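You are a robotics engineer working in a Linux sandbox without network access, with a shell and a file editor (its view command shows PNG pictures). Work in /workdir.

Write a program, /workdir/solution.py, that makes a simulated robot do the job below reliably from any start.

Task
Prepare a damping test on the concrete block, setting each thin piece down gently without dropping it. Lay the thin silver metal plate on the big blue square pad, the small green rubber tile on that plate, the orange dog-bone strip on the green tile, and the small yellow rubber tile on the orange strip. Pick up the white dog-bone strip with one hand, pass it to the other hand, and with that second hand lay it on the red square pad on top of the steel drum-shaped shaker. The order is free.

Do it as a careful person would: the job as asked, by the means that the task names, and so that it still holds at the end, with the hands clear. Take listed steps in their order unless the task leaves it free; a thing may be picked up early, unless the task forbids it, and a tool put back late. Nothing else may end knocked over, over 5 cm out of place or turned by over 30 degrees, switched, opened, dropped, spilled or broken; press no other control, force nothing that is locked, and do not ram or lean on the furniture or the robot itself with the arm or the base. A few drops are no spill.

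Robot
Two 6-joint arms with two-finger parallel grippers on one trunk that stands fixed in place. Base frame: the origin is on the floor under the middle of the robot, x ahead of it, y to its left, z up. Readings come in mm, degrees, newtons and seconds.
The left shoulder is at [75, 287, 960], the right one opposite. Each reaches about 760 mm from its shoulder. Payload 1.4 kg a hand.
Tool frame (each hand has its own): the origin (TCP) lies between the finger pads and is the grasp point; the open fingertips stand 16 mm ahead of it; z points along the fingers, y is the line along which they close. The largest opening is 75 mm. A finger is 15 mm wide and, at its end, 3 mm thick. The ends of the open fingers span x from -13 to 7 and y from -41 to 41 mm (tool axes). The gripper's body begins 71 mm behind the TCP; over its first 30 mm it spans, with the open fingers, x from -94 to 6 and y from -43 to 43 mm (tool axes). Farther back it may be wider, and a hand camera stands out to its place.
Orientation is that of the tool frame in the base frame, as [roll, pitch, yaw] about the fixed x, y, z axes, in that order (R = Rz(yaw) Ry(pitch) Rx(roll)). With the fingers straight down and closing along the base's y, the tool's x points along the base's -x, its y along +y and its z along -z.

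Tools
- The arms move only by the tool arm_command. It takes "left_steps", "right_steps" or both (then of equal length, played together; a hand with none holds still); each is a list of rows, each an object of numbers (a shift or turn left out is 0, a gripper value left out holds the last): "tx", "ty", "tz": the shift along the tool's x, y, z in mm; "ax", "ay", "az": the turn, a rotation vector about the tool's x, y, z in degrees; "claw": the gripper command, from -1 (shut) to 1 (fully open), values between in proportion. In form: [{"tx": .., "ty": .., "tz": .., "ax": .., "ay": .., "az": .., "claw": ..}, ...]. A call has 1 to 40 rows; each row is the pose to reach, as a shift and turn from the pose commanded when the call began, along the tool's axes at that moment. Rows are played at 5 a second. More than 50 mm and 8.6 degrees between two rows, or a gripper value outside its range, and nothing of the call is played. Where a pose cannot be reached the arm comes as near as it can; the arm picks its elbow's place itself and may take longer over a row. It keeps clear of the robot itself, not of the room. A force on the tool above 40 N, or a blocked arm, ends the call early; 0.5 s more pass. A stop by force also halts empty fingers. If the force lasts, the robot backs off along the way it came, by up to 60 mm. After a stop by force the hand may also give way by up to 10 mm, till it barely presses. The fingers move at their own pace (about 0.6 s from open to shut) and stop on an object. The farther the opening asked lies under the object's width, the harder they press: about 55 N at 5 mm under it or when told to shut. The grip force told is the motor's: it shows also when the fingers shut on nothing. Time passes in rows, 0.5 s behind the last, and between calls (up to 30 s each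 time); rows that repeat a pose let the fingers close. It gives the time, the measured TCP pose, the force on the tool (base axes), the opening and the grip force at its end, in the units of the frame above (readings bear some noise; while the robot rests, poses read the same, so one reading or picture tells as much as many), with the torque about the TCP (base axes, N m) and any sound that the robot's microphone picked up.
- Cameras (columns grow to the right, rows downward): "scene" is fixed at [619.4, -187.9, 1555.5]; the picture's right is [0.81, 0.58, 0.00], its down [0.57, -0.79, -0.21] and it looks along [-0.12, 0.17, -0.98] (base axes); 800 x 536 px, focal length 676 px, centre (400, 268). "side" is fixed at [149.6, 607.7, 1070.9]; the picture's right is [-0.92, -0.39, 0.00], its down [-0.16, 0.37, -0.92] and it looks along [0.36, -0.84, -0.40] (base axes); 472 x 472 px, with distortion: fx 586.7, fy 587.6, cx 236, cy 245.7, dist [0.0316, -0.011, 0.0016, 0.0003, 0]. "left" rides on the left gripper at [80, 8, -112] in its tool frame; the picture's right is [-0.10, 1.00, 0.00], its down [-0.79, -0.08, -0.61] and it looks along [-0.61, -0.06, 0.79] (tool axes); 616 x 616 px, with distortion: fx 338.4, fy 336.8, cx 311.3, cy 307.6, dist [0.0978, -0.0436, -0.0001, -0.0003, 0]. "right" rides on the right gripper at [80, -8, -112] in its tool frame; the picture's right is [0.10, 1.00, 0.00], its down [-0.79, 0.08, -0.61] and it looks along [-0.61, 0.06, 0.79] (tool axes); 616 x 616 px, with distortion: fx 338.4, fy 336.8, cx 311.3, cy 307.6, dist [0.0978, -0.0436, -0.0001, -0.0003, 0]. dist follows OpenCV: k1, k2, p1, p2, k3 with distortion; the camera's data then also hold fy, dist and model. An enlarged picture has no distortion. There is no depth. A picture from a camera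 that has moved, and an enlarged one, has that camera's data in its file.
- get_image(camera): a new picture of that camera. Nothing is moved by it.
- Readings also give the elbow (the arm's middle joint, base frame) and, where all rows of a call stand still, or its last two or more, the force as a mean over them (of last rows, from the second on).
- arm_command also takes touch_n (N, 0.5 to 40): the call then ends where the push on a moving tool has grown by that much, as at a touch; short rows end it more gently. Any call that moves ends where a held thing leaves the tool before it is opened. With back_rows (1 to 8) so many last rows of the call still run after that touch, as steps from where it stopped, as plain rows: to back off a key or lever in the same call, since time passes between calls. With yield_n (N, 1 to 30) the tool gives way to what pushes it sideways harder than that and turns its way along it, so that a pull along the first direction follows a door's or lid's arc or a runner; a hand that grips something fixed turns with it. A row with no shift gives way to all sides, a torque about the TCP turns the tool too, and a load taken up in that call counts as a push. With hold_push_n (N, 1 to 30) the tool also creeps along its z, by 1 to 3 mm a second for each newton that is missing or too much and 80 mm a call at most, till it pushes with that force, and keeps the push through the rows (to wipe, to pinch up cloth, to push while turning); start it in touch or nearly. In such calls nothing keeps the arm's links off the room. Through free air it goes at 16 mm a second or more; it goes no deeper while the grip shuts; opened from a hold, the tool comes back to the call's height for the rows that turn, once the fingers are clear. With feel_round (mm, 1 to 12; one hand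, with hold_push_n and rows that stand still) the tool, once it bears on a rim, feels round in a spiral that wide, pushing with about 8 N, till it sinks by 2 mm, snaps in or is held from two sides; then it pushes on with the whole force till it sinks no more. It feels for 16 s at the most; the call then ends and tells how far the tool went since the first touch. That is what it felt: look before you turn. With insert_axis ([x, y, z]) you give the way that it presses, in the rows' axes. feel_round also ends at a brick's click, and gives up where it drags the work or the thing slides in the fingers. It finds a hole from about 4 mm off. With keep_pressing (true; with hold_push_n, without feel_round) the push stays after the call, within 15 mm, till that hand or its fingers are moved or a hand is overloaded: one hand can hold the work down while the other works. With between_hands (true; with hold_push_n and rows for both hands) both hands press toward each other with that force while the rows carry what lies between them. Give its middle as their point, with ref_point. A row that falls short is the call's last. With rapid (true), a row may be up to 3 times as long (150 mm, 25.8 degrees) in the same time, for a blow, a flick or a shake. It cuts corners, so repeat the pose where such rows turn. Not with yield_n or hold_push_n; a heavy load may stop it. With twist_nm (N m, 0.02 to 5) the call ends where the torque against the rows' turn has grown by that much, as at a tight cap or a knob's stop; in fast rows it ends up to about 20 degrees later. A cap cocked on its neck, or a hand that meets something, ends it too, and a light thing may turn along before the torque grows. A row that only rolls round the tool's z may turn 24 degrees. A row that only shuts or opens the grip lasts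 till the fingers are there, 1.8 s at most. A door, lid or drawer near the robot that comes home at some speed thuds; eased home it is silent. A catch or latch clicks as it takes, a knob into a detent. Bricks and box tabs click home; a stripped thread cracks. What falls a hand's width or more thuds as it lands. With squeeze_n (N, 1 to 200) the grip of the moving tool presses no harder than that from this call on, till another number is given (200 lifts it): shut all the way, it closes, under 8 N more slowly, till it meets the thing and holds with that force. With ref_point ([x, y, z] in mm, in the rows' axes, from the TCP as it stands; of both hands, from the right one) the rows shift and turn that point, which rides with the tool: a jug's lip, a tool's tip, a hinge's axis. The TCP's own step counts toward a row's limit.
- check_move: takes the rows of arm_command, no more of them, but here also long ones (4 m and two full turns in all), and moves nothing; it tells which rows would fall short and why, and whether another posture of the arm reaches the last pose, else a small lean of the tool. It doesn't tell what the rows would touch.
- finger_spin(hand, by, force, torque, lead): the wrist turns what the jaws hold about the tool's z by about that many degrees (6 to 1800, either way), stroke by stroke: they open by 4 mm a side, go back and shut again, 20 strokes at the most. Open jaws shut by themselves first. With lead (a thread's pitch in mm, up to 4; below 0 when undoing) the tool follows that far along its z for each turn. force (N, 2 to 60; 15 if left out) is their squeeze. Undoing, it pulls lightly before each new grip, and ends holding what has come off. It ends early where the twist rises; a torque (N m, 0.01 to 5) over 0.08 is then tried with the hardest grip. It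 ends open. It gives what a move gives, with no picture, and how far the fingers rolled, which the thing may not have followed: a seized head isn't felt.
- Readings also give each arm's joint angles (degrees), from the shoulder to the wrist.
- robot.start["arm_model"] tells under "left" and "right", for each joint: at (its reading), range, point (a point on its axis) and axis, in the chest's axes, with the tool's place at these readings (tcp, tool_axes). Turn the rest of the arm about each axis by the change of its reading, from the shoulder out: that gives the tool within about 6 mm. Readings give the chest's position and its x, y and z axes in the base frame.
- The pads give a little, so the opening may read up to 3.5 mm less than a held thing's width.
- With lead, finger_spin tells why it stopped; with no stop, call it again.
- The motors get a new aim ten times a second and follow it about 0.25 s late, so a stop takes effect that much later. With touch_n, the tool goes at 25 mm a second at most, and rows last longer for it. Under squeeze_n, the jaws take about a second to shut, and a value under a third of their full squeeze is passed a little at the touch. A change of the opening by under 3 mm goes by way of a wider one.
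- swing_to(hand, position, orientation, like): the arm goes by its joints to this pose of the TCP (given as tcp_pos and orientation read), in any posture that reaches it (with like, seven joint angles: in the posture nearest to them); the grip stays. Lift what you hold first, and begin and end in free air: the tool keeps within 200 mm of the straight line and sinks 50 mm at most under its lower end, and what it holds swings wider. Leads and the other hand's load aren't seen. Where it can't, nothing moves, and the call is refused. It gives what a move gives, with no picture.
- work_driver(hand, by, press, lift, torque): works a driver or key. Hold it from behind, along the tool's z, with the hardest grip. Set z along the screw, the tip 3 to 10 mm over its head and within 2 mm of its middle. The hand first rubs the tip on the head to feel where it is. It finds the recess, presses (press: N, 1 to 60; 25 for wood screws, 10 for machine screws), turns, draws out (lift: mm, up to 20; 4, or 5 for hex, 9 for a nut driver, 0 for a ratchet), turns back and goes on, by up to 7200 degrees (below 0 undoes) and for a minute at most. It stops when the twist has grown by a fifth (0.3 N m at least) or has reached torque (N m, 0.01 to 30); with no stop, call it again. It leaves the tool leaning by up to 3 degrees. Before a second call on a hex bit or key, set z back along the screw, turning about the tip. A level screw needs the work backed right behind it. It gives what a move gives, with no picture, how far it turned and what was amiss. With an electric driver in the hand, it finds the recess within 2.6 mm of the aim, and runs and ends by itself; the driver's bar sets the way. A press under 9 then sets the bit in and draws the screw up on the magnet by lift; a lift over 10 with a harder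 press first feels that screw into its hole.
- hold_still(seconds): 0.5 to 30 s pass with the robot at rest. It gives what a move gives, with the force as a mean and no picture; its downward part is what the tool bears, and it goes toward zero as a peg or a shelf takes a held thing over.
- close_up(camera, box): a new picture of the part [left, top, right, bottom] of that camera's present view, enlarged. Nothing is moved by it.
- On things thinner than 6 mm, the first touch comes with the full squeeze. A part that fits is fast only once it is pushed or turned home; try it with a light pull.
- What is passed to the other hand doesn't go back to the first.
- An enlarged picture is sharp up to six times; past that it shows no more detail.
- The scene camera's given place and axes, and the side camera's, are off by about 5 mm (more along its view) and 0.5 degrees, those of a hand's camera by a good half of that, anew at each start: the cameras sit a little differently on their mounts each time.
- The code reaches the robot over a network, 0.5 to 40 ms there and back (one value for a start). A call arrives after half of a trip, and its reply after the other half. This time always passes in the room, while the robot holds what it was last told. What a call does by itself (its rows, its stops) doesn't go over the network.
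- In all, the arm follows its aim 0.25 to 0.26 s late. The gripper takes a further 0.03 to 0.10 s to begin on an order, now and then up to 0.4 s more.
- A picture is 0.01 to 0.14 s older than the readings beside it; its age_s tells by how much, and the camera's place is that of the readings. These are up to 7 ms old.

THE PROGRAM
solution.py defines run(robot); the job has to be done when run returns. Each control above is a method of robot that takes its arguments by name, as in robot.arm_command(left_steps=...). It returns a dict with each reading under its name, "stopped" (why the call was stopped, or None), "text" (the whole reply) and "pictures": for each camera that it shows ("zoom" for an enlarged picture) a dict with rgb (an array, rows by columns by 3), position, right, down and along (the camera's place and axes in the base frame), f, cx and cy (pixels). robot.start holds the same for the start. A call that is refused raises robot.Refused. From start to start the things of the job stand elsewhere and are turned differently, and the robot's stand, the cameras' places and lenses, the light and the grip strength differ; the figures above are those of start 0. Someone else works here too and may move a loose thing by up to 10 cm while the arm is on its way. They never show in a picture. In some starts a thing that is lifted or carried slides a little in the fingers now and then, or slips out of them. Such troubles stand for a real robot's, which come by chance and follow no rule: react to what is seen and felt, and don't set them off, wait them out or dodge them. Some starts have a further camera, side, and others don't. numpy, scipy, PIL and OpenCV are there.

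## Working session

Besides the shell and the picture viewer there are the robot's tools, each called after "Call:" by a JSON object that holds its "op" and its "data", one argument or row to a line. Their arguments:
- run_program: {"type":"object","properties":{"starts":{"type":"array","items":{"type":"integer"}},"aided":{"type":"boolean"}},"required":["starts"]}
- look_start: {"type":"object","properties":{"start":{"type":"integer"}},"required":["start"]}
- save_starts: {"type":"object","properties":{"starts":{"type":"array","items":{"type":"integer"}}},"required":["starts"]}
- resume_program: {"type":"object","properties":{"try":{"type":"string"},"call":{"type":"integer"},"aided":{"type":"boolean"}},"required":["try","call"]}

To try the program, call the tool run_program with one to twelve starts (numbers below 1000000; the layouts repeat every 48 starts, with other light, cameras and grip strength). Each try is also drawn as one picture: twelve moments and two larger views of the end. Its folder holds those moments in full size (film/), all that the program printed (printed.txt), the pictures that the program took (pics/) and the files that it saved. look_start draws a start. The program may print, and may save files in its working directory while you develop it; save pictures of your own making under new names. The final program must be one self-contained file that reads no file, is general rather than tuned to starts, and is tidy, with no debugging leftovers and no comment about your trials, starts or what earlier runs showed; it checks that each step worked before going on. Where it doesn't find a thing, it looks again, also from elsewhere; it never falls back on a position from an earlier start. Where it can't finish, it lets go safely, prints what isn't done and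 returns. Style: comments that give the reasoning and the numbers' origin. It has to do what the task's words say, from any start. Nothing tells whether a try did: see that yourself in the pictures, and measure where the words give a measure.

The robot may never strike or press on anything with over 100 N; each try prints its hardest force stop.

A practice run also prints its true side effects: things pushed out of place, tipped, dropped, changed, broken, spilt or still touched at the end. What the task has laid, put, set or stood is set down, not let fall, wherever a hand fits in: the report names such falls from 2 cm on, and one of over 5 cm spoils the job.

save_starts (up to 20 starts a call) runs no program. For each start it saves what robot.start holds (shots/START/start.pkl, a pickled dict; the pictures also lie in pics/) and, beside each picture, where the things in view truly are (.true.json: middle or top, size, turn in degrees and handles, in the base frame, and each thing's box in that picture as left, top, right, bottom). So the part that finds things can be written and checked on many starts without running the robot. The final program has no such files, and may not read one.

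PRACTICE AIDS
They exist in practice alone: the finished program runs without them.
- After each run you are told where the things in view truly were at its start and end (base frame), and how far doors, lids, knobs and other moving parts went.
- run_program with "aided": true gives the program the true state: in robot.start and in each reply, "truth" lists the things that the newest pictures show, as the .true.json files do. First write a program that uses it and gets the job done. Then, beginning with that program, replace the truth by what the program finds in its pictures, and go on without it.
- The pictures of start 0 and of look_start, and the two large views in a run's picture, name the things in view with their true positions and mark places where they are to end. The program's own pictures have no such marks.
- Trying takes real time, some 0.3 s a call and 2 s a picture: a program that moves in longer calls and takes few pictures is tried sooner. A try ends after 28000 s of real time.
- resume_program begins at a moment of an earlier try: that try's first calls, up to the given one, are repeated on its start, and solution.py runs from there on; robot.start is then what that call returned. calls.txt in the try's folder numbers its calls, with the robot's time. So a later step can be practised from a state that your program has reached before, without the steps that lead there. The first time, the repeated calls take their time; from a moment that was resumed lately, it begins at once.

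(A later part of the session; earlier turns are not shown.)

```bash
cd /workdir; cat > summ.py <<'E'
import json,glob,pickle,os,sys
import numpy as np
def things(s):
    th={}
    for f in sorted(glob.glob(f'shots/{s}/pics/*.true.json')):
        for t in json.load(open(f))['things']:
            th[(t['name'],tuple(t['centre']))]=t
    return th
if __name__=='__main__':
  for s in range(60):
    th=things(s)
    d=pickle.load(open(f'shots/{s}/start.pkl','rb'))
    o=[]
    for k,t in sorted(th.items()):
        if t['name'] in('impact pad','rubber sample','shim','tensile coupon'):
            c=t['centre']; o.append('%s(%d,%d|%d)'%(t['name'][0] if c[2]<570 else t['name'][0].upper(),c[0],c[1],t['yaw']))
    print(s,''.join(c[1] for c in d['pictures']),' '.join(o), [int(x) for x in d['left_tcp_pos']+d['right_tcp_pos']])
E
python3 summ.py | tail -40
python3 - <<'E'
import pickle,numpy as np
from PIL import Image, ImageDraw
for k in range(4):
    M=Image.new('RGB',(4*500,3*335))
    for i in range(12):
        s=k*12+i
        d=pickle.load(open(f'/workdir/shots/{s}/start.pkl','rb'))
        im=Image.fromarray(d['pictures']['scene']['rgb']).resize((500,335),Image.LANCZOS)
        ImageDraw.Draw(im).text((5,5),str(s),fill=(255,0,0))
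        M.paste(im,((i%4)*500,(i//4)*335))
    M.save(f'/tmp/m{k}.png')
E
```

```text
20 ciei i(395,-42|-128) I(665,0|-45) r(352,40|129) R(467,7|-45) s(514,-81|143) t(473,196|52) t(516,159|38) [281, 177, 1022, 275, -445, 1019]
21 ciei i(404,-130|-102) I(620,-170|-90) r(435,42|6) R(485,-25|-90) s(437,-195|-170) t(550,95|0) t(568,33|18) [263, 75, 1022, 276, -187, 1022]
22 ciei i(360,-35|-90) I(570,-170|-90) r(356,64|140) R(435,-25|-90) s(375,-124|-99) t(456,62|99) t(564,97|-12) [255, 98, 1022, 301, -151, 1025]
23 ciei i(453,-3|174) I(670,-120|-90) r(452,97|152) R(535,25|-90) s(478,-129|-26) t(600,145|0) t(610,100|6) [289, 170, 1022, 260, -85, 1021]
24 ciei i(397,-37|77) I(620,-170|-90) r(447,59|21) R(485,-25|-90) s(445,-188|72) t(560,94|15) t(597,24|5) [263, 68, 1023, 288, -165, 1022]
25 ciei i(359,74|-169) I(570,-120|-90) r(351,155|6) R(435,25|-90) s(362,-210|143) t(518,78|172) t(591,139|-180) [299, 146, 1022, 298, -147, 1022]
26 ciei i(482,-100|78) I(665,0|-45) r(370,8|148) R(467,7|-45) s(569,-214|52) t(470,96|45) t(499,187|43) [250, 107, 1022, 260, -462, 1020]
27 ciei i(399,-15|99) I(620,-120|-90) r(410,85|-104) R(485,25|-90) s(473,-209|-84) t(541,80|174) t(597,143|-9) [257, 88, 1023, 261, -462, 1019]
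28 ciei i(400,-130|-104) I(620,-170|-90) r(426,60|29) R(485,-25|-90) s(442,-244|55) t(608,31|174) t(626,108|180) [265, 59, 1021, 293, -153, 1022]
29 ciei i(410,15|-90) I(620,-120|-90) r(395,153|161) R(485,25|-90) s(418,-100|121) t(529,142|-162) t(556,78|-175) [299, 143, 1022, 259, -88, 1022]
30 ciei i(351,52|-129) I(570,-70|-90) r(347,189|-160) R(435,75|-90) s(359,-60|157) t(478,198|157) t(500,135|0) [282, 176, 1022, 266, -64, 1022]
31 ciei i(491,-53|-45) I(735,0|-45) r(448,3|43) R(537,7|-45) s(588,-158|-11) t(511,107|-34) t(629,198|-118) [301, 145, 1022, 266, -455, 1020]
32 ciei i(402,-29|156) I(620,-120|-90) r(394,154|169) R(485,25|-90) s(412,-147|-40) t(518,132|-1) t(554,74|9) [295, 151, 1022, 251, -102, 1022]
33 ciei i(430,-79|158) I(620,-120|-90) r(421,17|90) R(485,25|-90) s(454,-203|-162) t(514,121|-95) t(655,144|172) [258, 91, 1022, 254, -99, 1022]
34 ciei i(395,0|-91) I(620,-120|-90) r(442,135|-154) R(485,25|-90) s(391,-154|-141) t(550,145|0) t(644,125|-88) [249, 111, 1022, 303, -141, 1022]
35 ciei i(400,-15|-106) I(620,-120|-90) r(451,128|97) R(485,25|-90) s(425,-175|87) t(550,85|0) t(660,144|6) [258, 90, 1022, 257, -91, 1022]
36 ciei i(428,-93|-2) I(620,-120|-90) r(437,146|-97) R(485,25|-90) s(390,-172|-1) t(515,74|22) t(596,148|-169) [260, 84, 1022, 254, -101, 1022]
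37 ciei i(402,-42|-52) I(665,0|-45) r(327,23|76) R(467,7|-45) s(590,-229|16) t(398,124|-141) t(535,183|-98) [255, 93, 1022, 263, -456, 1016]
38 ciei i(371,-279|-135) I(424,-523|-135) R(431,-325|-135) r(454,-167|52) s(264,-368|-166) t(529,-238|-48) t(549,-342|-47) [306, 299, 1020, 263, -402, 1021]
39 ciei i(430,-76|22) I(665,0|-45) r(390,21|121) R(467,7|-45) s(520,-174|-29) t(489,205|-115) t(545,168|-125) [253, 105, 1022, 268, -452, 1021]
40 ciei i(421,-53|-45) I(665,0|-45) r(351,67|11) R(467,7|-45) s(540,-164|-101) t(452,166|45) t(542,168|61) [248, 114, 1022, 302, -144, 1022]
41 ciei i(410,-35|-90) I(620,-170|-90) r(428,104|3) R(485,-25|-90) s(413,-217|-88) t(550,95|0) t(596,24|178) [264, 71, 1022, 250, -110, 1022]
42 ciei i(405,-47|33) I(665,0|-45) r(349,57|-72) R(467,7|-45) s(497,-105|-66) t(478,130|-134) t(489,217|-133) [299, 151, 1022, 274, -446, 1020]
43 ciei i(410,15|-90) I(620,-120|-90) r(424,95|-89) R(485,25|-90) s(424,-75|-38) t(524,78|-161) t(673,96|6) [300, 146, 1022, 258, -85, 1022]
44 ciei i(421,-65|-117) I(665,0|-45) r(375,14|92) R(467,7|-45) s(582,-152|-21) t(461,112|-144) t(528,199|-23) [289, 162, 1022, 266, -454, 1019]
45 ciei i(403,-44|52) I(665,0|-45) r(325,40|177) R(467,7|-45) s(526,-103|-97) t(428,138|45) t(529,147|59) [248, 109, 1022, 270, -450, 1020]
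46 ciei i(473,66|140) I(735,0|-45) r(428,-13|-19) R(537,7|-45) s(674,-228|122) t(537,157|156) t(594,201|-34) [290, 164, 1022, 269, -452, 1018]
47 ciei i(352,68|-109) I(570,-70|-90) r(368,203|-165) R(435,75|-90) s(406,-141|180) t(486,126|174) t(524,210|176) [281, 178, 1021, 397, -300, 884]
48 ciei i(463,-42|-89) I(670,-170|-90) r(474,92|-91) R(535,-25|-90) s(492,-228|-49) t(571,107|-8) t(610,25|8) [257, 92, 1022, 285, -174, 1022]
49 ciei i(409,-34|-9) I(620,-70|-90) r(390,108|-145) R(485,75|-90) s(439,-111|173) t(550,195|0) t(619,147|175) [283, 174, 1022, 276, -444, 1019]
50 ciei i(421,-53|-45) I(665,0|-45) r(367,11|-17) R(467,7|-45) s(572,-173|72) t(438,92|-137) t(546,219|-150) [297, 154, 1022, 266, -456, 1020]
51 ciei i(405,-56|179) I(620,-170|-90) r(434,29|142) R(485,-25|-90) s(440,-192|-118) t(550,35|0) t(603,103|172) [261, 81, 1022, 294, -162, 1025]
52 ciei i(421,-53|-45) I(665,0|-45) r(322,32|-35) R(467,7|-45) s(558,-224|-69) t(468,77|55) t(501,178|-45) [253, 94, 1022, 262, -460, 1020]
53 ciei i(399,28|102) I(620,-120|-90) r(391,134|163) R(485,25|-90) s(394,-106|88) t(541,143|-4) t(573,76|-177) [294, 156, 1022, 301, -144, 1022]
54 ciei i(402,-25|-126) I(620,-120|-90) r(417,99|82) R(485,25|-90) s(456,-185|-177) t(550,85|0) t(607,142|164) [250, 110, 1022, 295, -150, 1021]
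55 ciei i(410,-35|-90) I(620,-170|-90) r(406,43|-35) R(485,-25|-90) s(401,-214|-81) t(490,61|94) t(580,29|-4) [253, 100, 1022, 298, -155, 1025]
56 ciei i(441,-88|62) I(665,0|-45) r(389,34|151) R(467,7|-45) s(508,-153|-90) t(460,134|46) t(521,118|-130) [251, 101, 1022, 263, -458, 1020]
57 ciei i(440,-64|-82) I(620,-120|-90) r(427,134|-158) R(485,25|-90) s(398,-147|-153) t(549,100|9) t(550,145|0) [253, 98, 1023, 253, -103, 1021]
58 ciei i(427,264|24) I(559,389|-45) r(260,421|141) R(361,396|-45) s(476,196|-89) t(358,505|-87) t(426,600|-18) [262, 356, 1021, 397, -300, 884]
59 ciei i(401,-116|21) I(620,-170|-90) r(417,24|-112) R(485,-25|-90) s(456,-262|50) t(526,38|-175) t(613,81|-179) [264, 72, 1022, 298, -147, 1022]
```

View /tmp/m0.png

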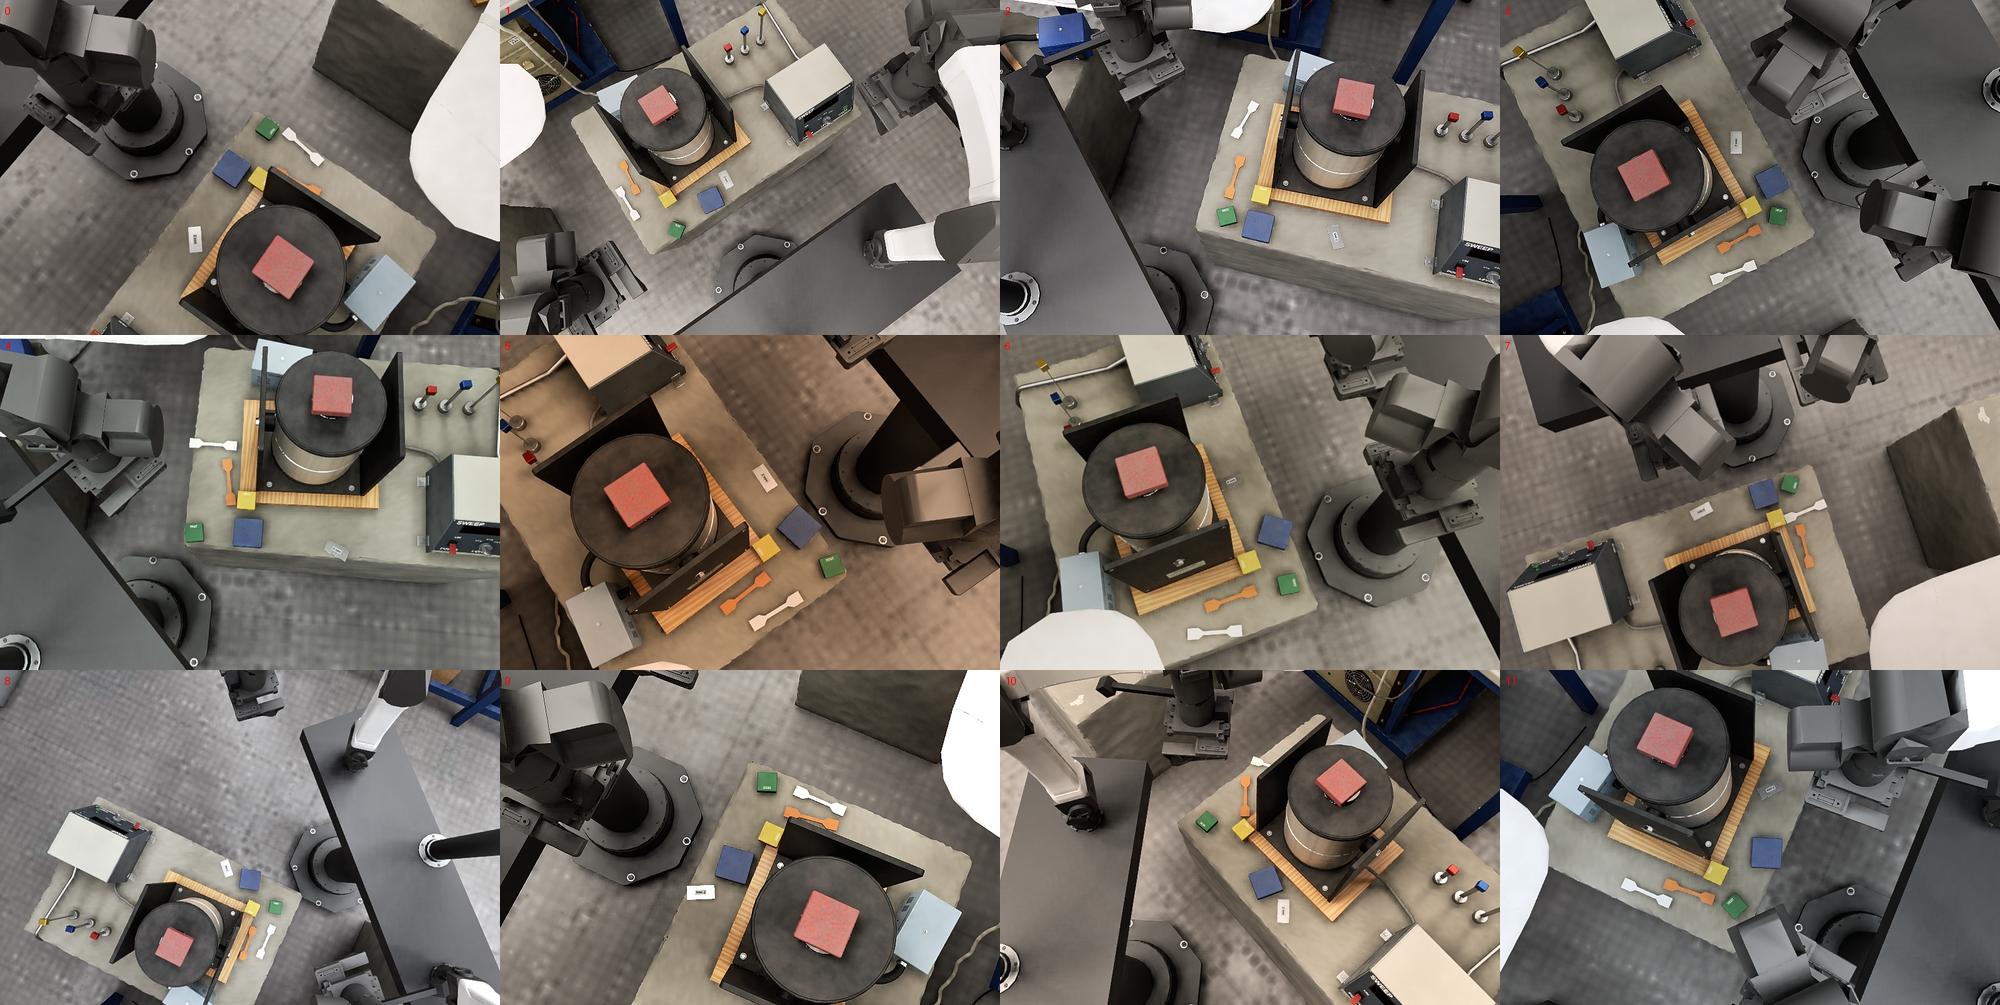

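View /tmp/m1.png

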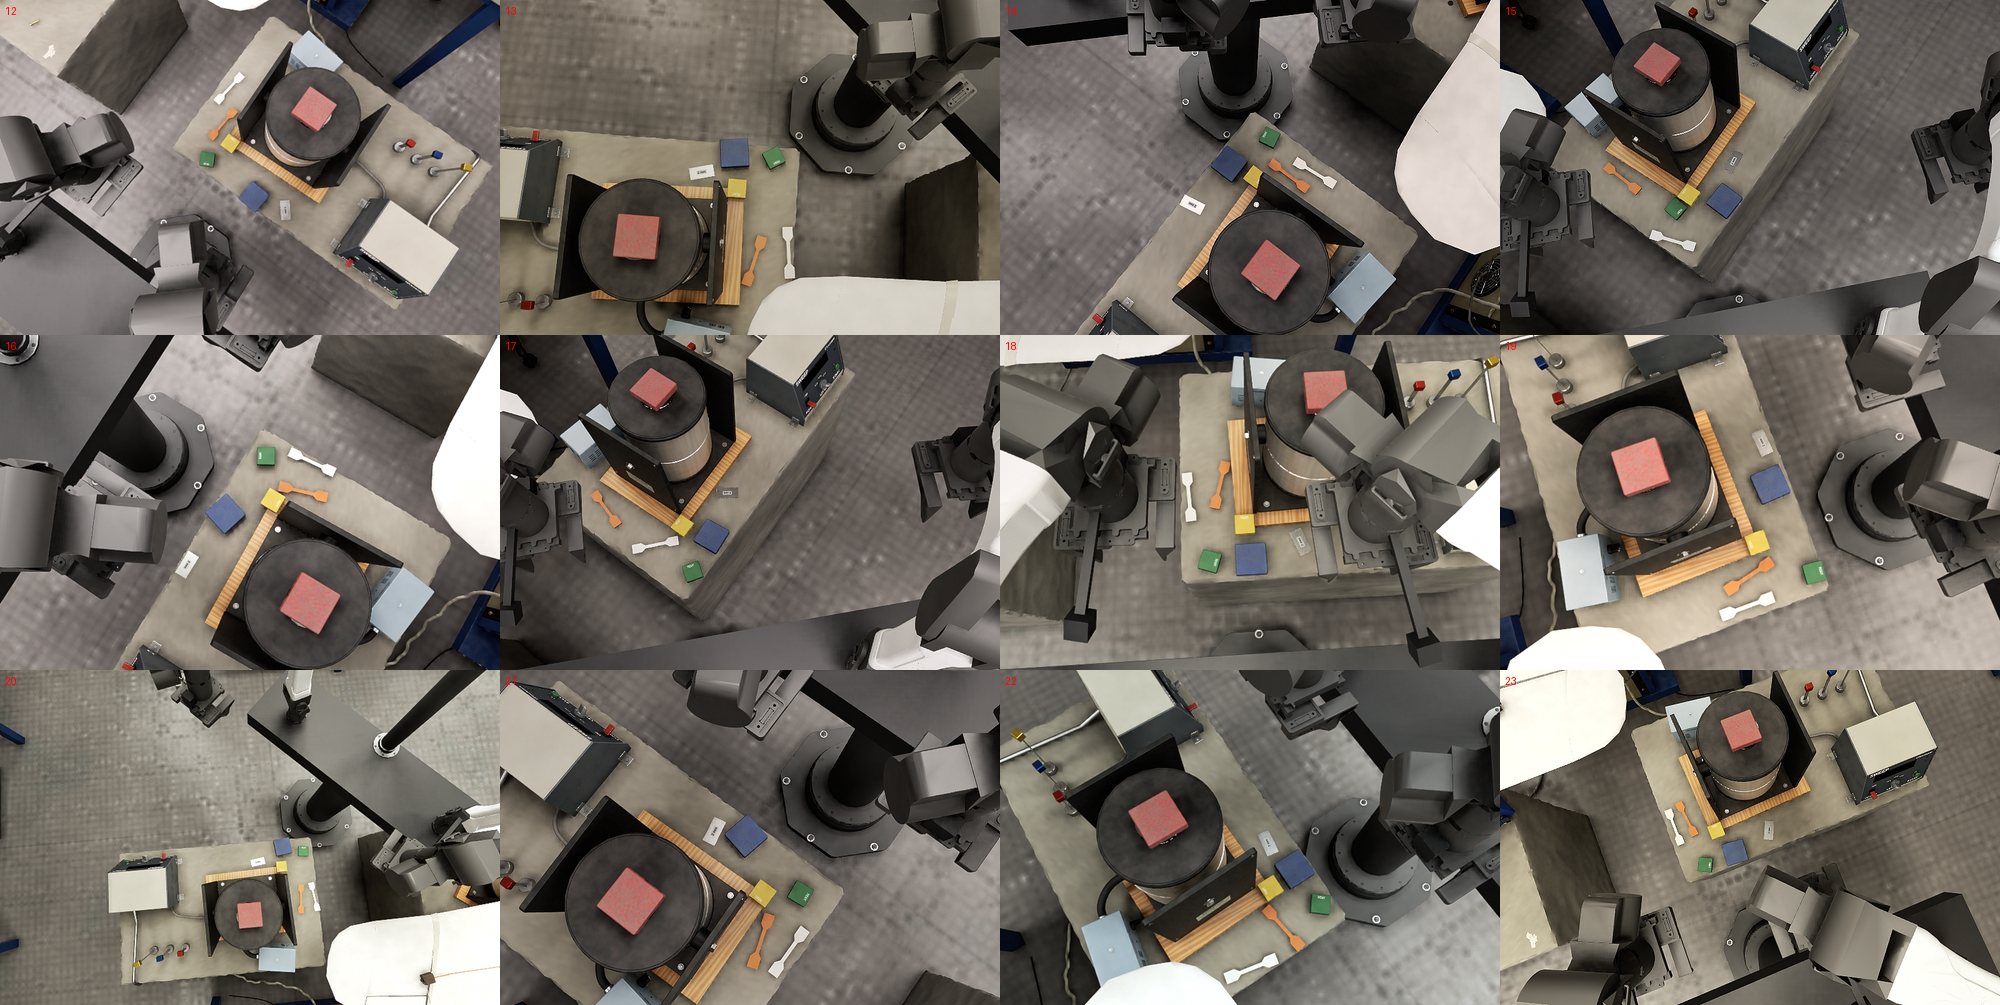

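View /tmp/m3.png

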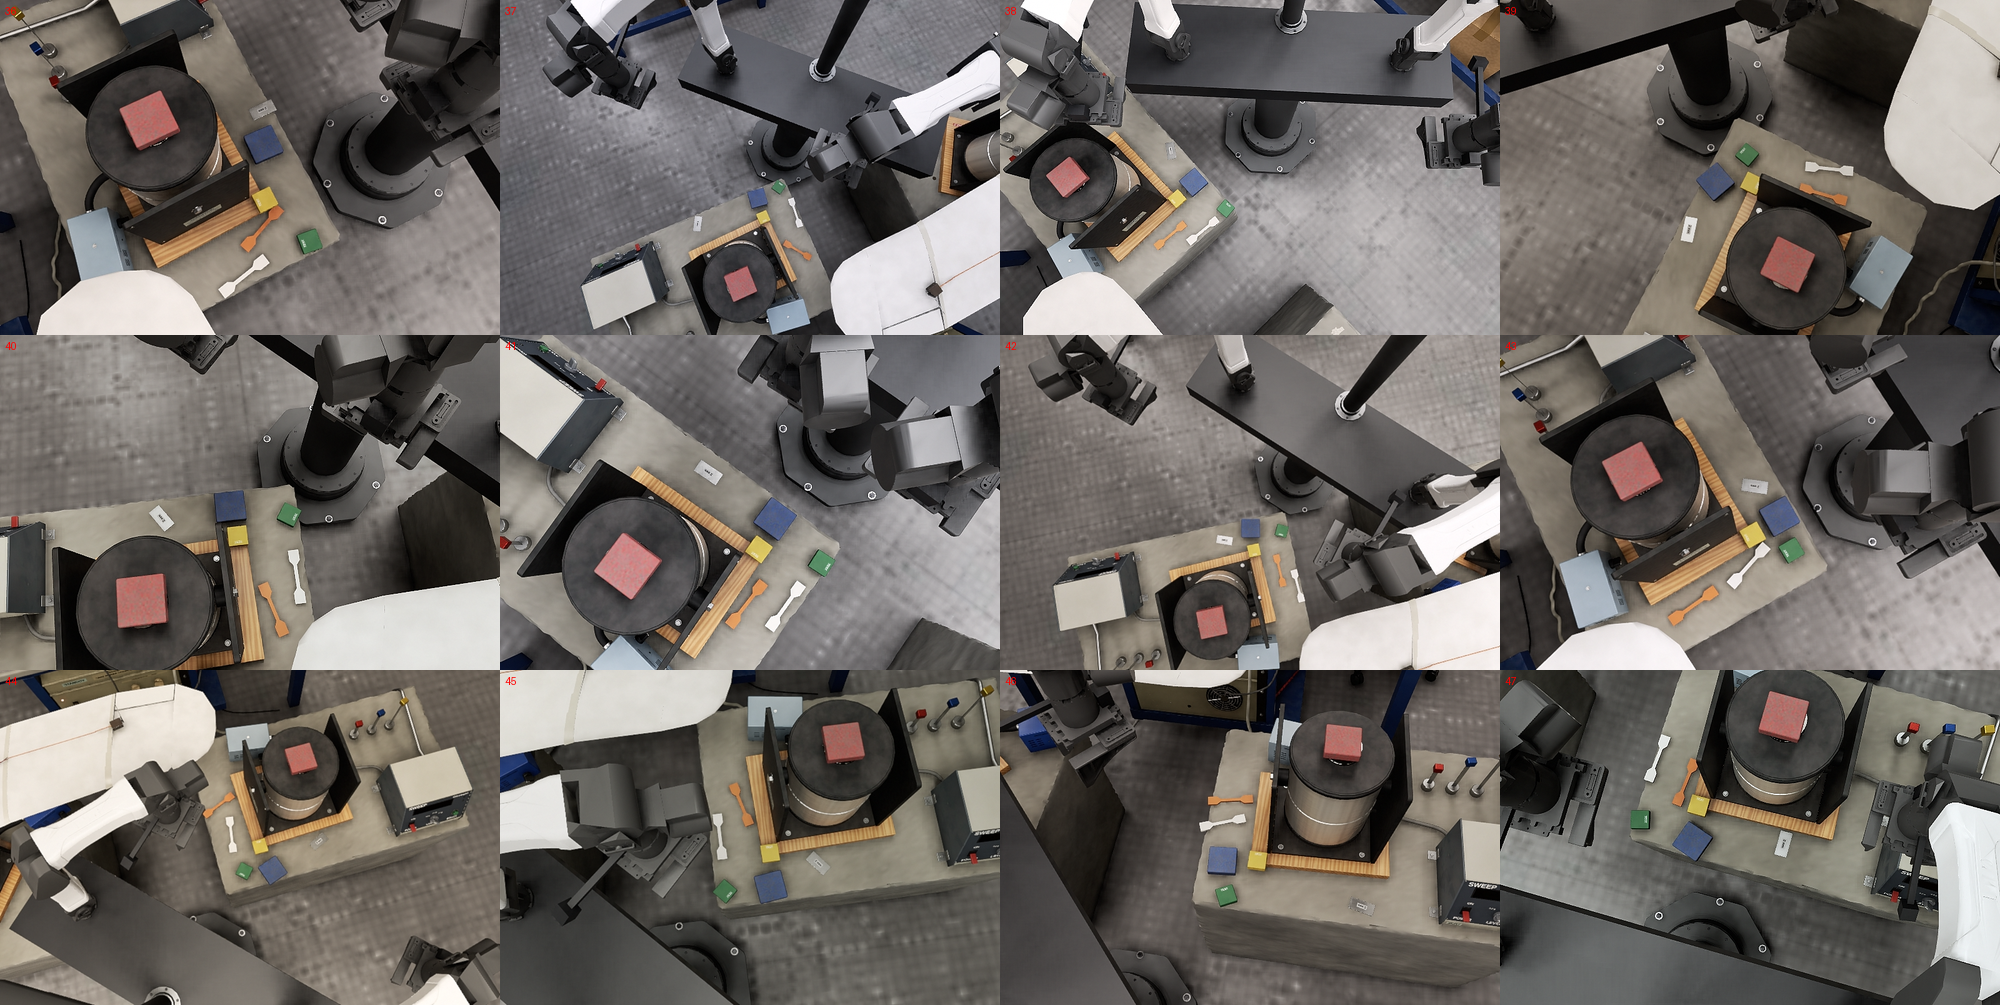

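```bash
cd /workdir; python3 - <<'E'
import pickle,numpy as np
from summ import things
from PIL import Image, ImageDraw
im=Image.new('RGB',(1200,1100),'white');D=ImageDraw.Draw(im)
def P(x,y): return (600-y*1.2, 250-x*1.2)
def rot(a): a=np.radians(a); return np.array([[np.cos(a),-np.sin(a)],[np.sin(a),np.cos(a)]])
import collections
st=collections.Counter()
for s in range(48):
    th=things(s).values()
    red=[t for t in th if t['name']=='impact pad' and t['centre'][2]>800][0]
    yaw=red['yaw']+90; R=rot(-yaw); c=np.array(red['centre'][:2])
    st[(tuple(np.round(R@-c,-1)),-yaw)]+=1
    for t in th:
        if 'size' in t and t['name'] in('impact pad','rubber sample','shim','tensile coupon'):
            p=R@(np.array(t['centre'][:2])-c); r=rot(t['yaw']-yaw); h=np.array(t['size'][:2])/2
            pts=[P(*(p+r@(h*k))) for k in([1,1],[1,-1],[-1,-1],[-1,1],[1,1])]
            D.line(pts,fill={'i':'blue','r':'green','s':'gray','t':'orange'}[t['name'][0]])
        elif s in (1,2,13): print(s,t['name'],R@(np.array(t['centre'][:2])-c),t['centre'][2],{k:v for k,v in t.items() if k not in('name','centre','box')})
for k,v in st.items():
    print(k,v); x,y=P(*k[0]); D.ellipse([x-4,y-4,x+4,y+4],fill='red')
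im.save('/tmp/a.png')
for s in (0,1,2,10,38):
    d=pickle.load(open(f'shots/{s}/start.pkl','rb'))
    for c,p in d['pictures'].items(): print(s,c,p['rgb'].shape,p['f'],p['cx'],p['cy'],p.get('dist'),p.get('model'),p['position'])
    print(d['left_orientation'],d['right_orientation'],d['right_joint angles'])
E
```

```text
1 sweep controller level dial [-213. -410.] 619.0 {'handles': [[401.0, -480.0, 622.0]], 'moves': 'turns', 'axis': [0.91, 0.0, -0.41], 'pivot': [416.0, -480.0, 615.0], 'now': 0.0, 'shut_open': [0.0, 100.0]}
1 sweep controller power switch [-218. -336.] 616.0 {'handles': [[396.0, -406.0, 616.0]], 'moves': 'turns', 'axis': [0.0, 1.0, 0.0], 'pivot': [416.0, -406.0, 615.0], 'now': -0.0, 'shut_open': [0.0, 44.0]}
1 sweep controller start button [-208. -484.] 617.0 {'handles': [[408.0, -554.0, 619.0]], 'moves': 'slides', 'axis': [0.91, 0.0, -0.41], 'now': -0.0, 'shut_open': [0.0, 3.0]}
1 specimen shaker table [ 3. -4.] 868.0 {'moves': 'slides', 'axis': [0.0, 0.0, 1.0], 'now': -0.0, 'shut_open': [-5.0, 5.0]}
2 right wing [107.48023074 639.22453019] 979.0 {'moves': 'turns', 'axis': [-0.56, -0.83, -0.03], 'pivot': [0.0, 735.0, 990.0], 'now': 0.0, 'shut_open': [-5.0, 5.0]}
2 right aileron [241.12341238 351.43207025] 966.0 {'moves': 'turns', 'axis': [0.67, -0.74, -0.04], 'pivot': [519.0, 465.0, 968.0], 'now': -0.0, 'shut_open': [-20.0, 20.0]}
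2 specimen shaker table [ 2.82842712 -4.24264069] 868.0 {'moves': 'slides', 'axis': [0.0, 0.0, 1.0], 'now': -0.0, 'shut_open': [-5.0, 5.0]}
13 right wing [108.18733752 638.51742341] 979.0 {'moves': 'turns', 'axis': [-0.56, -0.83, -0.03], 'pivot': [71.0, 735.0, 990.0], 'now': 0.0, 'shut_open': [-5.0, 5.0]}
((np.float64(-670.0), np.float64(170.0)), -0.0) 1
((np.float64(-620.0), np.float64(70.0)), -0.0) 1
((np.float64(-470.0), np.float64(470.0)), -45.0) 14
((np.float64(-620.0), np.float64(170.0)), -0.0) 7
((np.float64(-620.0), np.float64(120.0)), -0.0) 13
((np.float64(-670.0), np.float64(120.0)), -45.0) 1
((np.float64(-670.0), np.float64(70.0)), -0.0) 1
((np.float64(-520.0), np.float64(520.0)), -45.0) 3
((np.float64(-570.0), np.float64(120.0)), -0.0) 2
((np.float64(-570.0), np.float64(170.0)), -0.0) 1
((np.float64(-670.0), np.float64(120.0)), -0.0) 1
((np.float64(-570.0), np.float64(70.0)), -0.0) 2
((np.float64(-670.0), np.float64(70.0)), 45.0) 1
0 scene (536, 800, 3) 676.5 400.0 268.0 None None [ 619.4 -187.9 1555.5]
0 right (616, 616, 3) 338.4 311.3 307.6 [ 0.0978 -0.0436 -0.0001 -0.0003  0.    ] radial [ 222.  -149.3 1132.8]
0 left (616, 616, 3) 338.4 311.3 307.6 [ 0.0978 -0.0436 -0.0001 -0.0003  0.    ] radial [ 177.7   97.9 1132. ]
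0 side (472, 472, 3) 586.7 236.0 245.7 [ 0.0316 -0.011   0.0016  0.0003  0.    ] radial [ 149.6  607.7 1070.9]
[179.9, 0.4, 179.8] [-179.9, 0.5, -179.8] [29.1, 12.8, 0.0, 80.5, 86.4, 90.3, 28.9]
1 scene (536, 800, 3) 539.3 400.0 268.0 None None [ 272.2  -85.  1646.4]
1 right (616, 616, 3) 338.4 311.3 307.6 [ 0.0978 -0.0436 -0.0001 -0.0003  0.    ] radial [ 195.9 -450.8 1130.7]
1 left (616, 616, 3) 338.4 311.3 307.6 [ 0.0978 -0.0436 -0.0001 -0.0003  0.    ] radial [ 207.   177.8 1132.4]
1 side (472, 472, 3) 547.4 236.0 245.7 [ 0.0316 -0.011   0.0016  0.0003  0.    ] radial [ 371.9  714.1 1045. ]
[-179.6, -0.1, -179.9] [-179.4, -0.1, 179.8] [-28.8, 5.9, 0.0, 89.4, 84.5, 90.6, -28.5]
2 scene (536, 800, 3) 736.3 400.0 268.0 None None [ 265.  -266.6 1684.2]
2 right (616, 616, 3) 338.4 311.3 307.6 [ 0.0978 -0.0436 -0.0001 -0.0003  0.    ] radial [ 185.7 -461.6 1131.3]
2 left (616, 616, 3) 338.4 311.3 307.6 [ 0.0978 -0.0436 -0.0001 -0.0003  0.    ] radial [ 208.3  176.1 1132. ]
2 side (472, 472, 3) 649.8 236.0 245.7 [ 0.0316 -0.011   0.0016  0.0003  0.    ] radial [ 181.7 -924.6 1042.9]
[179.8, 0.3, 179.9] [-179.2, -0.1, 179.8] [-31.6, 5.2, 0.0, 90.0, 84.4, 90.7, -31.4]
10 scene (536, 800, 3) 730.8 400.0 268.0 None None [ 419.4  -19.6 1703.1]
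10 right (616, 616, 3) 338.4 311.3 307.6 [ 0.0978 -0.0436 -0.0001 -0.0003  0.    ] radial [ 317.6 -306.7  995.4]
10 left (616, 616, 3) 338.4 311.3 307.6 [ 0.0978 -0.0436 -0.0001 -0.0003  0.    ] radial [ 177.4  396.1 1132.4]
10 side (472, 472, 3) 538.1 236.0 245.7 [ 0.0316 -0.011   0.0016  0.0003  0.    ] radial [-212.8  876.7  939.9]
[179.5, 0.1, 179.5] [179.6, 0.2, -179.5] [0.2, 26.8, 0.0, 93.3, 59.8, 89.6, -0.3]
38 scene (536, 800, 3) 558.2 400.0 268.0 None None [ 547.   -94.5 1712.7]
38 right (616, 616, 3) 338.4 311.3 307.6 [ 0.0978 -0.0436 -0.0001 -0.0003  0.    ] radial [ 183.7 -410.7 1132.3]
38 left (616, 616, 3) 338.4 311.3 307.6 [ 0.0978 -0.0436 -0.0001 -0.0003  0.    ] radial [ 225.3  308.3 1129.9]
38 side (472, 472, 3) 649.8 236.0 245.7 [ 0.0316 -0.011   0.0016  0.0003  0.    ] radial [ 197.8  757.2 1040.3]
[-179.6, 0.2, 179.9] [179.6, -0.1, 179.7] [-22.8, -0.1, 0.0, 95.3, 85.0, 89.6, -22.5]
```

View /tmp/a.png

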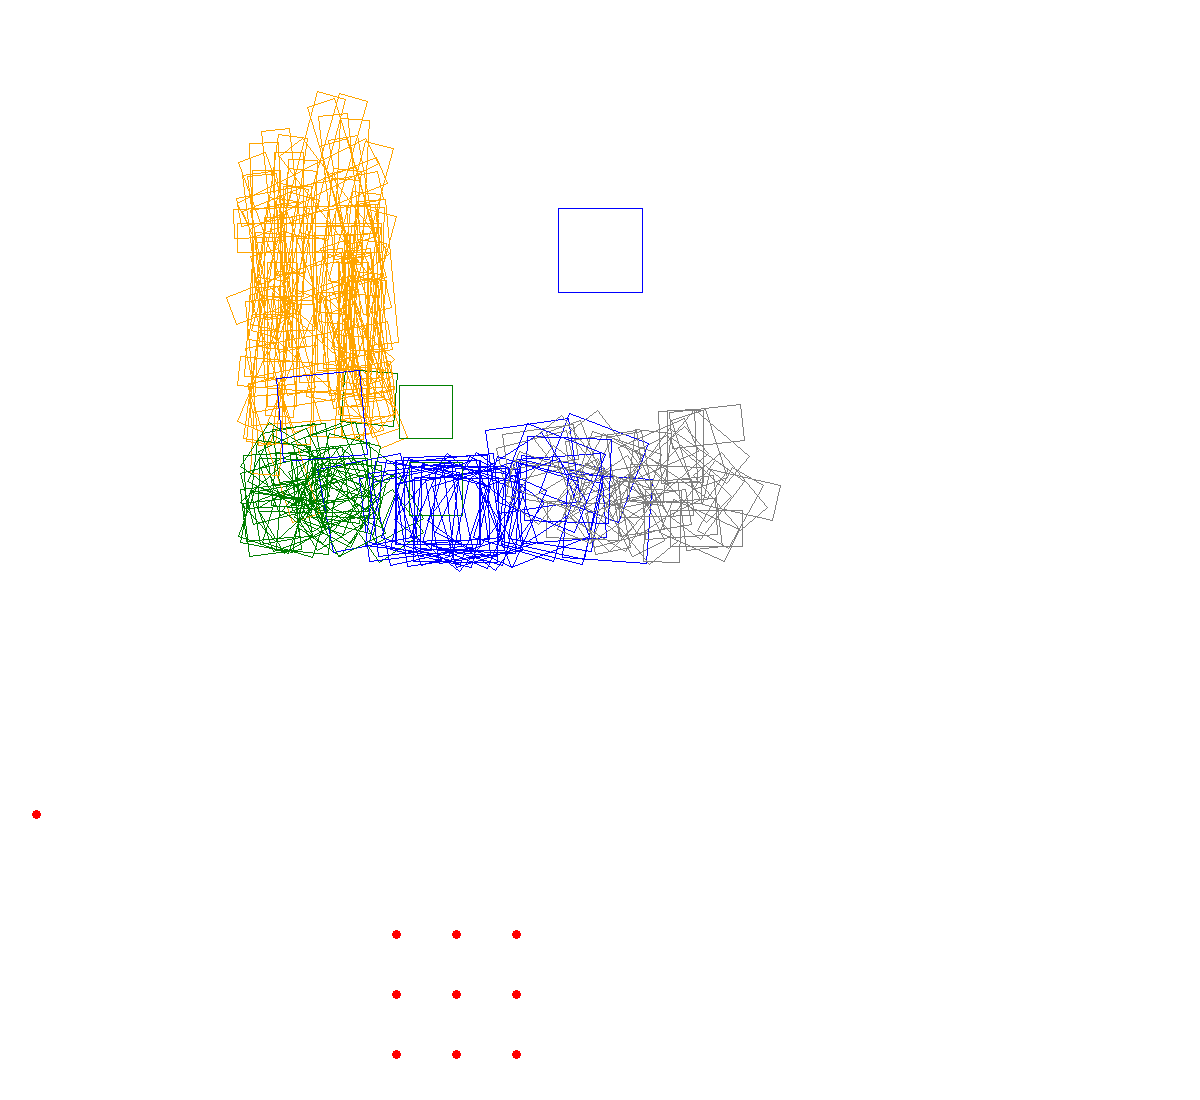

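```bash
cd /workdir; cat > solution.py <<'E'
import time, pickle
def run(robot):
    print([m for m in dir(robot) if not m.startswith('_')])
    def T(name,**k):
        t=time.time(); r=getattr(robot,name)(**k); print(name,'%.2f'%(time.time()-t), {c:p['rgb'].shape for c,p in r.get('pictures',{}).items()}); print(r['text']); print(list(r)); return r
    r=T('close_up',camera='scene',box=[300,150,566,420]); print({k:v for k,v in r['pictures']['zoom'].items() if k!='rgb'})
    r=T('close_up',camera='left',box=[200,200,400,400]); print({k:v for k,v in r['pictures']['zoom'].items() if k!='rgb'})
    T('get_image',camera='left')
    T('arm_command',left_steps=[{'tz':10*i} for i in range(1,6)])
    T('hold_still',seconds=0.5)
    T('check_move',left_steps=[{'tz':300,'tx':-400}])
    T('swing_to',hand='left',position=[300,150,900],orientation=[180,0,180])
    T('arm_command',left_steps=[{'claw':-1}])
    T('get_image',camera='left')
    T('get_image',camera='side')
    print(robot.start.get('truth'))
E
```

```text
(no output)
```

Call:
{"op": "run_program", "data": {
  "starts": [0],
  "aided": true
}}

```text
start 0: the program ran to its end; ended at 5 s after 10 calls; force stops 0; side effects: none; picture: runs/004_start0/film.png
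truly, at the start (base frame, mm): shim middle [492.0, -228.0, 551.0], turned -49.0 degrees; impact pad middle [463.0, -42.0, 560.0], turned -89.0 degrees; rubber sample middle [474.0, 92.0, 558.0], turned -91.0 degrees; tensile coupon middle [610.0, 25.0, 553.0], turned 8.0 degrees; tensile coupon middle [571.0, 107.0, 553.0], turned -8.0 degrees; impact pad middle [670.0, -170.0, 896.0], turned -90.0 degrees; rubber sample middle [535.0, -25.0, 580.0], turned -90.0 degrees; specimen shaker table middle [673.0, -174.0, 868.0], slid to -0.0 (shut -5.0, open 5.0)
truly, at the end (base frame, mm): shim middle [492.0, -228.0, 551.0], turned -49.0 degrees; impact pad middle [463.0, -42.0, 560.0], turned -89.0 degrees; rubber sample middle [474.0, 92.0, 558.0], turned -91.0 degrees; tensile coupon middle [610.0, 25.0, 553.0], turned 8.0 degrees; tensile coupon middle [571.0, 107.0, 553.0], turned -8.0 degrees; impact pad middle [670.0, -170.0, 896.0], turned -90.0 degrees; rubber sample middle [535.0, -25.0, 580.0], turned -90.0 degrees; specimen shaker table middle [673.0, -174.0, 868.0], slid to -0.0 (shut -5.0, open 5.0)
truly, parts that move: specimen shaker table slides from -5 (shut) to 5 (open) mm: -0 at the start, -0 to -0 on the way, -0 at the end
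 [0.26, -0.23, 0.89]
left_wrist_torque: [0.0, -0.01, -0.03]
left_grip_width: 0.0
left_grasp_force: 39.1
left_joint angles: [28.0, 12.9, 0.0, 108.0, 58.5, 90.4, 28.1]
left_elbow: [130.7, 262.5, 1216.9]
right_tcp_pos: [303.0, -141.6, 1022.7]
right_orientation: [-179.9, 0.5, -179.8]
right_ft_force: [-0.9, 0.6, -0.4]
right_mean force: [-0.04, 0.18, -0.08]
right_wrist_torque: [0.0, -0.05, 0.03]
right_grip_width: 75.0
right_grasp_force: 0.0
right_joint angles: [29.1, 12.8, 0.0, 80.5, 86.4, 90.3, 28.9]
right_elbow: [129.4, -259.8, 1216.5]
left joints allow a turn about the tool's z of: [150.0, -90.0]
chest position: [0.2, 0.1, 960.0]
chest axes: [[1.0, 0.0, 0.0], [0.0, 1.0, 0.0], [0.0, 0.0, 1.0]]
['stopped', 'text', 'time', 'left_tcp_pos', 'left_orientation', 'left_ft_force', 'left_mean force', 'left_wrist_torque', 'left_grip_width', 'left_grasp_force', 'left_joint angles', 'left_elbow', 'right_tcp_pos', 'right_orientation', 'right_ft_force', 'right_mean force', 'right_wrist_torque', 'right_grip_width', 'right_grasp_force', 'right_joint angles', 'right_elbow', "left joints allow a turn about the tool's z of", 'chest position', 'chest axes', 'truth', 'pictures']
get_image 1.26 {'left': (616, 616, 3)}
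taken
['stopped', 'text', 'taken', 'truth', 'pictures']
get_image 0.66 {'side': (472, 472, 3)}
taken
['stopped', 'text', 'taken', 'truth', 'pictures']
[{'name': 'shim', 'centre': [492.0, -228.0, 551.0], 'size': [60.0, 30.0, 2.0], 'yaw': -49.0, 'tilt': 0, 'foot_top_z': [550.0, 552.0]}, {'name': 'impact pad', 'centre': [463.0, -42.0, 560.0], 'size': [70.0, 70.0, 20.0], 'yaw': -89.0, 'tilt': 0, 'foot_top_z': [550.0, 570.0]}, {'name': 'rubber sample', 'centre': [474.0, 92.0, 558.0], 'size': [44.0, 44.0, 16.0], 'yaw': -91.0, 'tilt': 0, 'foot_top_z': [550.0, 566.0]}, {'name': 'tensile coupon', 'centre': [610.0, 25.0, 553.0], 'size': [120.0, 24.0, 6.0], 'yaw': 8.0, 'tilt': 0, 'foot_top_z': [550.0, 556.0]}, {'name': 'tensile coupon', 'centre': [571.0, 107.0, 553.0], 'size': [120.0, 24.0, 6.0], 'yaw': -8.0, 'tilt': 0, 'foot_top_z': [550.0, 556.0]}, {'name': 'impact pad', 'centre': [670.0, -170.0, 896.0], 'size': [70.0, 70.0, 20.0], 'yaw': -90.0, 'tilt': 0, 'foot_top_z': [886.0, 906.0]}, {'name': 'rubber sample', 'centre': [535.0, -25.0, 580.0], 'size': [44.0, 44.0, 16.0], 'yaw': -90.0, 'tilt': 0, 'foot_top_z': [572.0, 588.0]}, {'name': 'specimen shaker table', 'centre': [673.0, -174.0, 868.0], 'moves': 'slides', 'axis': [0.0, 0.0, 1.0], 'now': -0.0, 'shut_open': [-5.0, 5.0]}]
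```

```bash
cd /workdir; ls runs/004_start0 runs/004_start0/*/; cat runs/004_start0/calls.txt; grep -v '^right_\|^chest\|^\[.stopped' runs/004_start0/printed.txt | cut -c1-400 | head -90
```

```text
runs/004_start0:
calls.txt
film
film.png
pics
printed.txt
solution.py

runs/004_start0/film/:
00_0s.png
01_0s.png
02_0s.png
03_0s.png
04_0s.png
05_0s.png
06_5s.png
07_5s.png
08_5s.png
09_5s.png
10_5s.png
11_5s.png

runs/004_start0/pics/:
000_left.json
000_left.png
000_right.json
000_right.png
000_scene.json
000_scene.png
000_side.json
000_side.png
001_zoom.json
001_zoom.png
002_zoom.json
002_zoom.png
003_left.json
003_left.png
009_left.json
009_left.png
010_side.json
010_side.png
1 0.1 s close_up
2 0.2 s close_up
3 0.2 s get_image
4 1.7 s arm_command
5 2.8 s hold_still
6 2.8 s check_move
7 3.6 s swing_to
8 4.7 s arm_command
9 4.8 s get_image
10 4.8 s get_image
['Refused', 'start']
close_up 1.17 {'zoom': (536, 800, 3)}
1.99 times; it has an f, cx and cy of its own
{'position': array([ 619.4, -187.9, 1555.5]), 'right': array([0.8112, 0.5847, 0.    ]), 'down': array([ 0.5723, -0.794 , -0.2051]), 'along': array([-0.1199,  0.1663, -0.9788]), 'f': 1343.0, 'cx': 334.5, 'cy': 234.3, 'age_s': 0.05}
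close_up 1.09 {'zoom': (616, 616, 3)}
3.09 times; it has an f, cx and cy of its own
{'position': array([ 177.7,   97.9, 1132. ]), 'right': array([0.1007, 0.9949, 0.0024]), 'down': array([ 0.782 , -0.0807,  0.618 ]), 'along': array([ 0.6151, -0.0604, -0.7861]), 'f': 1046.3, 'cx': 341.9, 'cy': 330.9, 'age_s': 0.034}
get_image 1.13 {'left': (616, 616, 3)}
taken
arm_command 1.61 {}
time: 1.7
left_tcp_pos: [259.0, 90.3, 971.0]
left_orientation: [179.7, 0.2, 179.9]
left_ft_force: [3.2, -2.6, 2.3]
left_wrist_torque: [0.05, 0.07, 0.07]
left_grip_width: 75.0
left_grasp_force: 0.0
left_joint angles: [41.0, 10.8, 0.0, 94.9, 74.5, 90.3, 40.9]
left_elbow: [111.7, 254.7, 1216.7]
left joints allow a turn about the tool's z of: [170.0, -70.0]
hold_still 1.06 {}
time: 2.8
left_tcp_pos: [258.8, 90.3, 971.0]
left_orientation: [179.7, 0.1, 179.9]
left_ft_force: [1.3, -1.7, 0.5]
left_mean force: [2.34, -2.21, 0.76]
left_wrist_torque: [-0.02, -0.01, 0.02]
left_grip_width: 75.0
left_grasp_force: 0.1
left_joint angles: [41.0, 10.8, 0.0, 94.9, 74.5, 90.3, 40.9]
left_elbow: [111.7, 254.7, 1216.7]
check_move 0.27 {}
left hand would fall short: row 1 (row 1: the arm can't take that pose from this posture; short by 190.0 mm and 0.0 degrees; no clear posture reaches the last pose from here)
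swing_to 1.05 {}
time: 3.6
left_tcp_pos: [302.7, 148.5, 903.1]
left_orientation: [-179.8, 1.0, -179.7]
left_ft_force: [1.3, -1.0, 2.3]
left_wrist_torque: [0.03, 0.0, 0.04]
left_grip_width: 75.0
left_grasp_force: 0.1
left_joint angles: [27.9, 12.8, 0.0, 107.8, 58.4, 90.3, 28.2]
left_elbow: [130.7, 262.5, 1216.9]
arm_command 1.37 {}
time: 4.7
left_tcp_pos: [301.3, 149.7, 902.4]
left_orientation: [179.9, 0.7, -179.9]
left_ft_force: [-1.3, 0.4, 1.4]
left_mean force: [0.26, -0.23, 0.89]
left_wrist_torque: [0.0, -0.01, -0.03]
left_grip_width: 0.0
left_grasp_force: 39.1
left_joint angles: [28.0, 12.9, 0.0, 108.0, 58.5, 90.4, 28.1]
left_elbow: [130.7, 262.5, 1216.9]
left joints allow a turn about the tool's z of: [150.0, -90.0]
get_image 1.26 {'left': (616, 616, 3)}
taken
get_image 0.66 {'side': (472, 472, 3)}
taken
[{'name': 'shim', 'centre': [492.0, -228.0, 551.0], 'size': [60.0, 30.0, 2.0], 'yaw': -49.0, 'tilt': 0, 'foot_top_z': [550.0, 552.0]}, {'name': 'impact pad', 'centre': [463.0, -42.0, 560.0], 'size': [70.0, 70.0, 20.0], 'yaw': -89.0, 'tilt': 0, 'foot_top_z': [550.0, 570.0]}, {'name': 'rubber sample', 'centre': [474.0, 92.0, 558.0], 'size': [44.0, 44.0, 16.0], 'yaw': -91.0, 'tilt': 0, 'foot_top_z': 
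```

```bash
cd /workdir; cat > mont.py <<'E'
import sys
from PIL import Image, ImageDraw
def mont(files,out,cols=3,h=None):
    ims=[Image.open(f).convert('RGB') for f in files]
    if h: ims=[i.resize((int(i.width*h/i.height),h),Image.LANCZOS) for i in ims]
    W=max(i.width for i in ims);H=max(i.height for i in ims)
    cols=min(cols,len(ims))
    M=Image.new('RGB',(W*cols,H*((len(ims)+cols-1)//cols)))
    for k,(i,f) in enumerate(zip(ims,files)):
        ImageDraw.Draw(i).text((4,4),f.split('/')[-1],fill=(255,0,0)); M.paste(i,((k%cols)*W,(k//cols)*H))
    M.save(out)
if __name__=='__main__':
    mont(sys.argv[3:],'/tmp/m.png',int(sys.argv[1]),int(sys.argv[2]))
E
P=runs/004_start0/pics; python3 mont.py 2 0 $P/001_zoom.png $P/002_zoom.png $P/009_left.png $P/010_side.png
```

```text
(no output)
```

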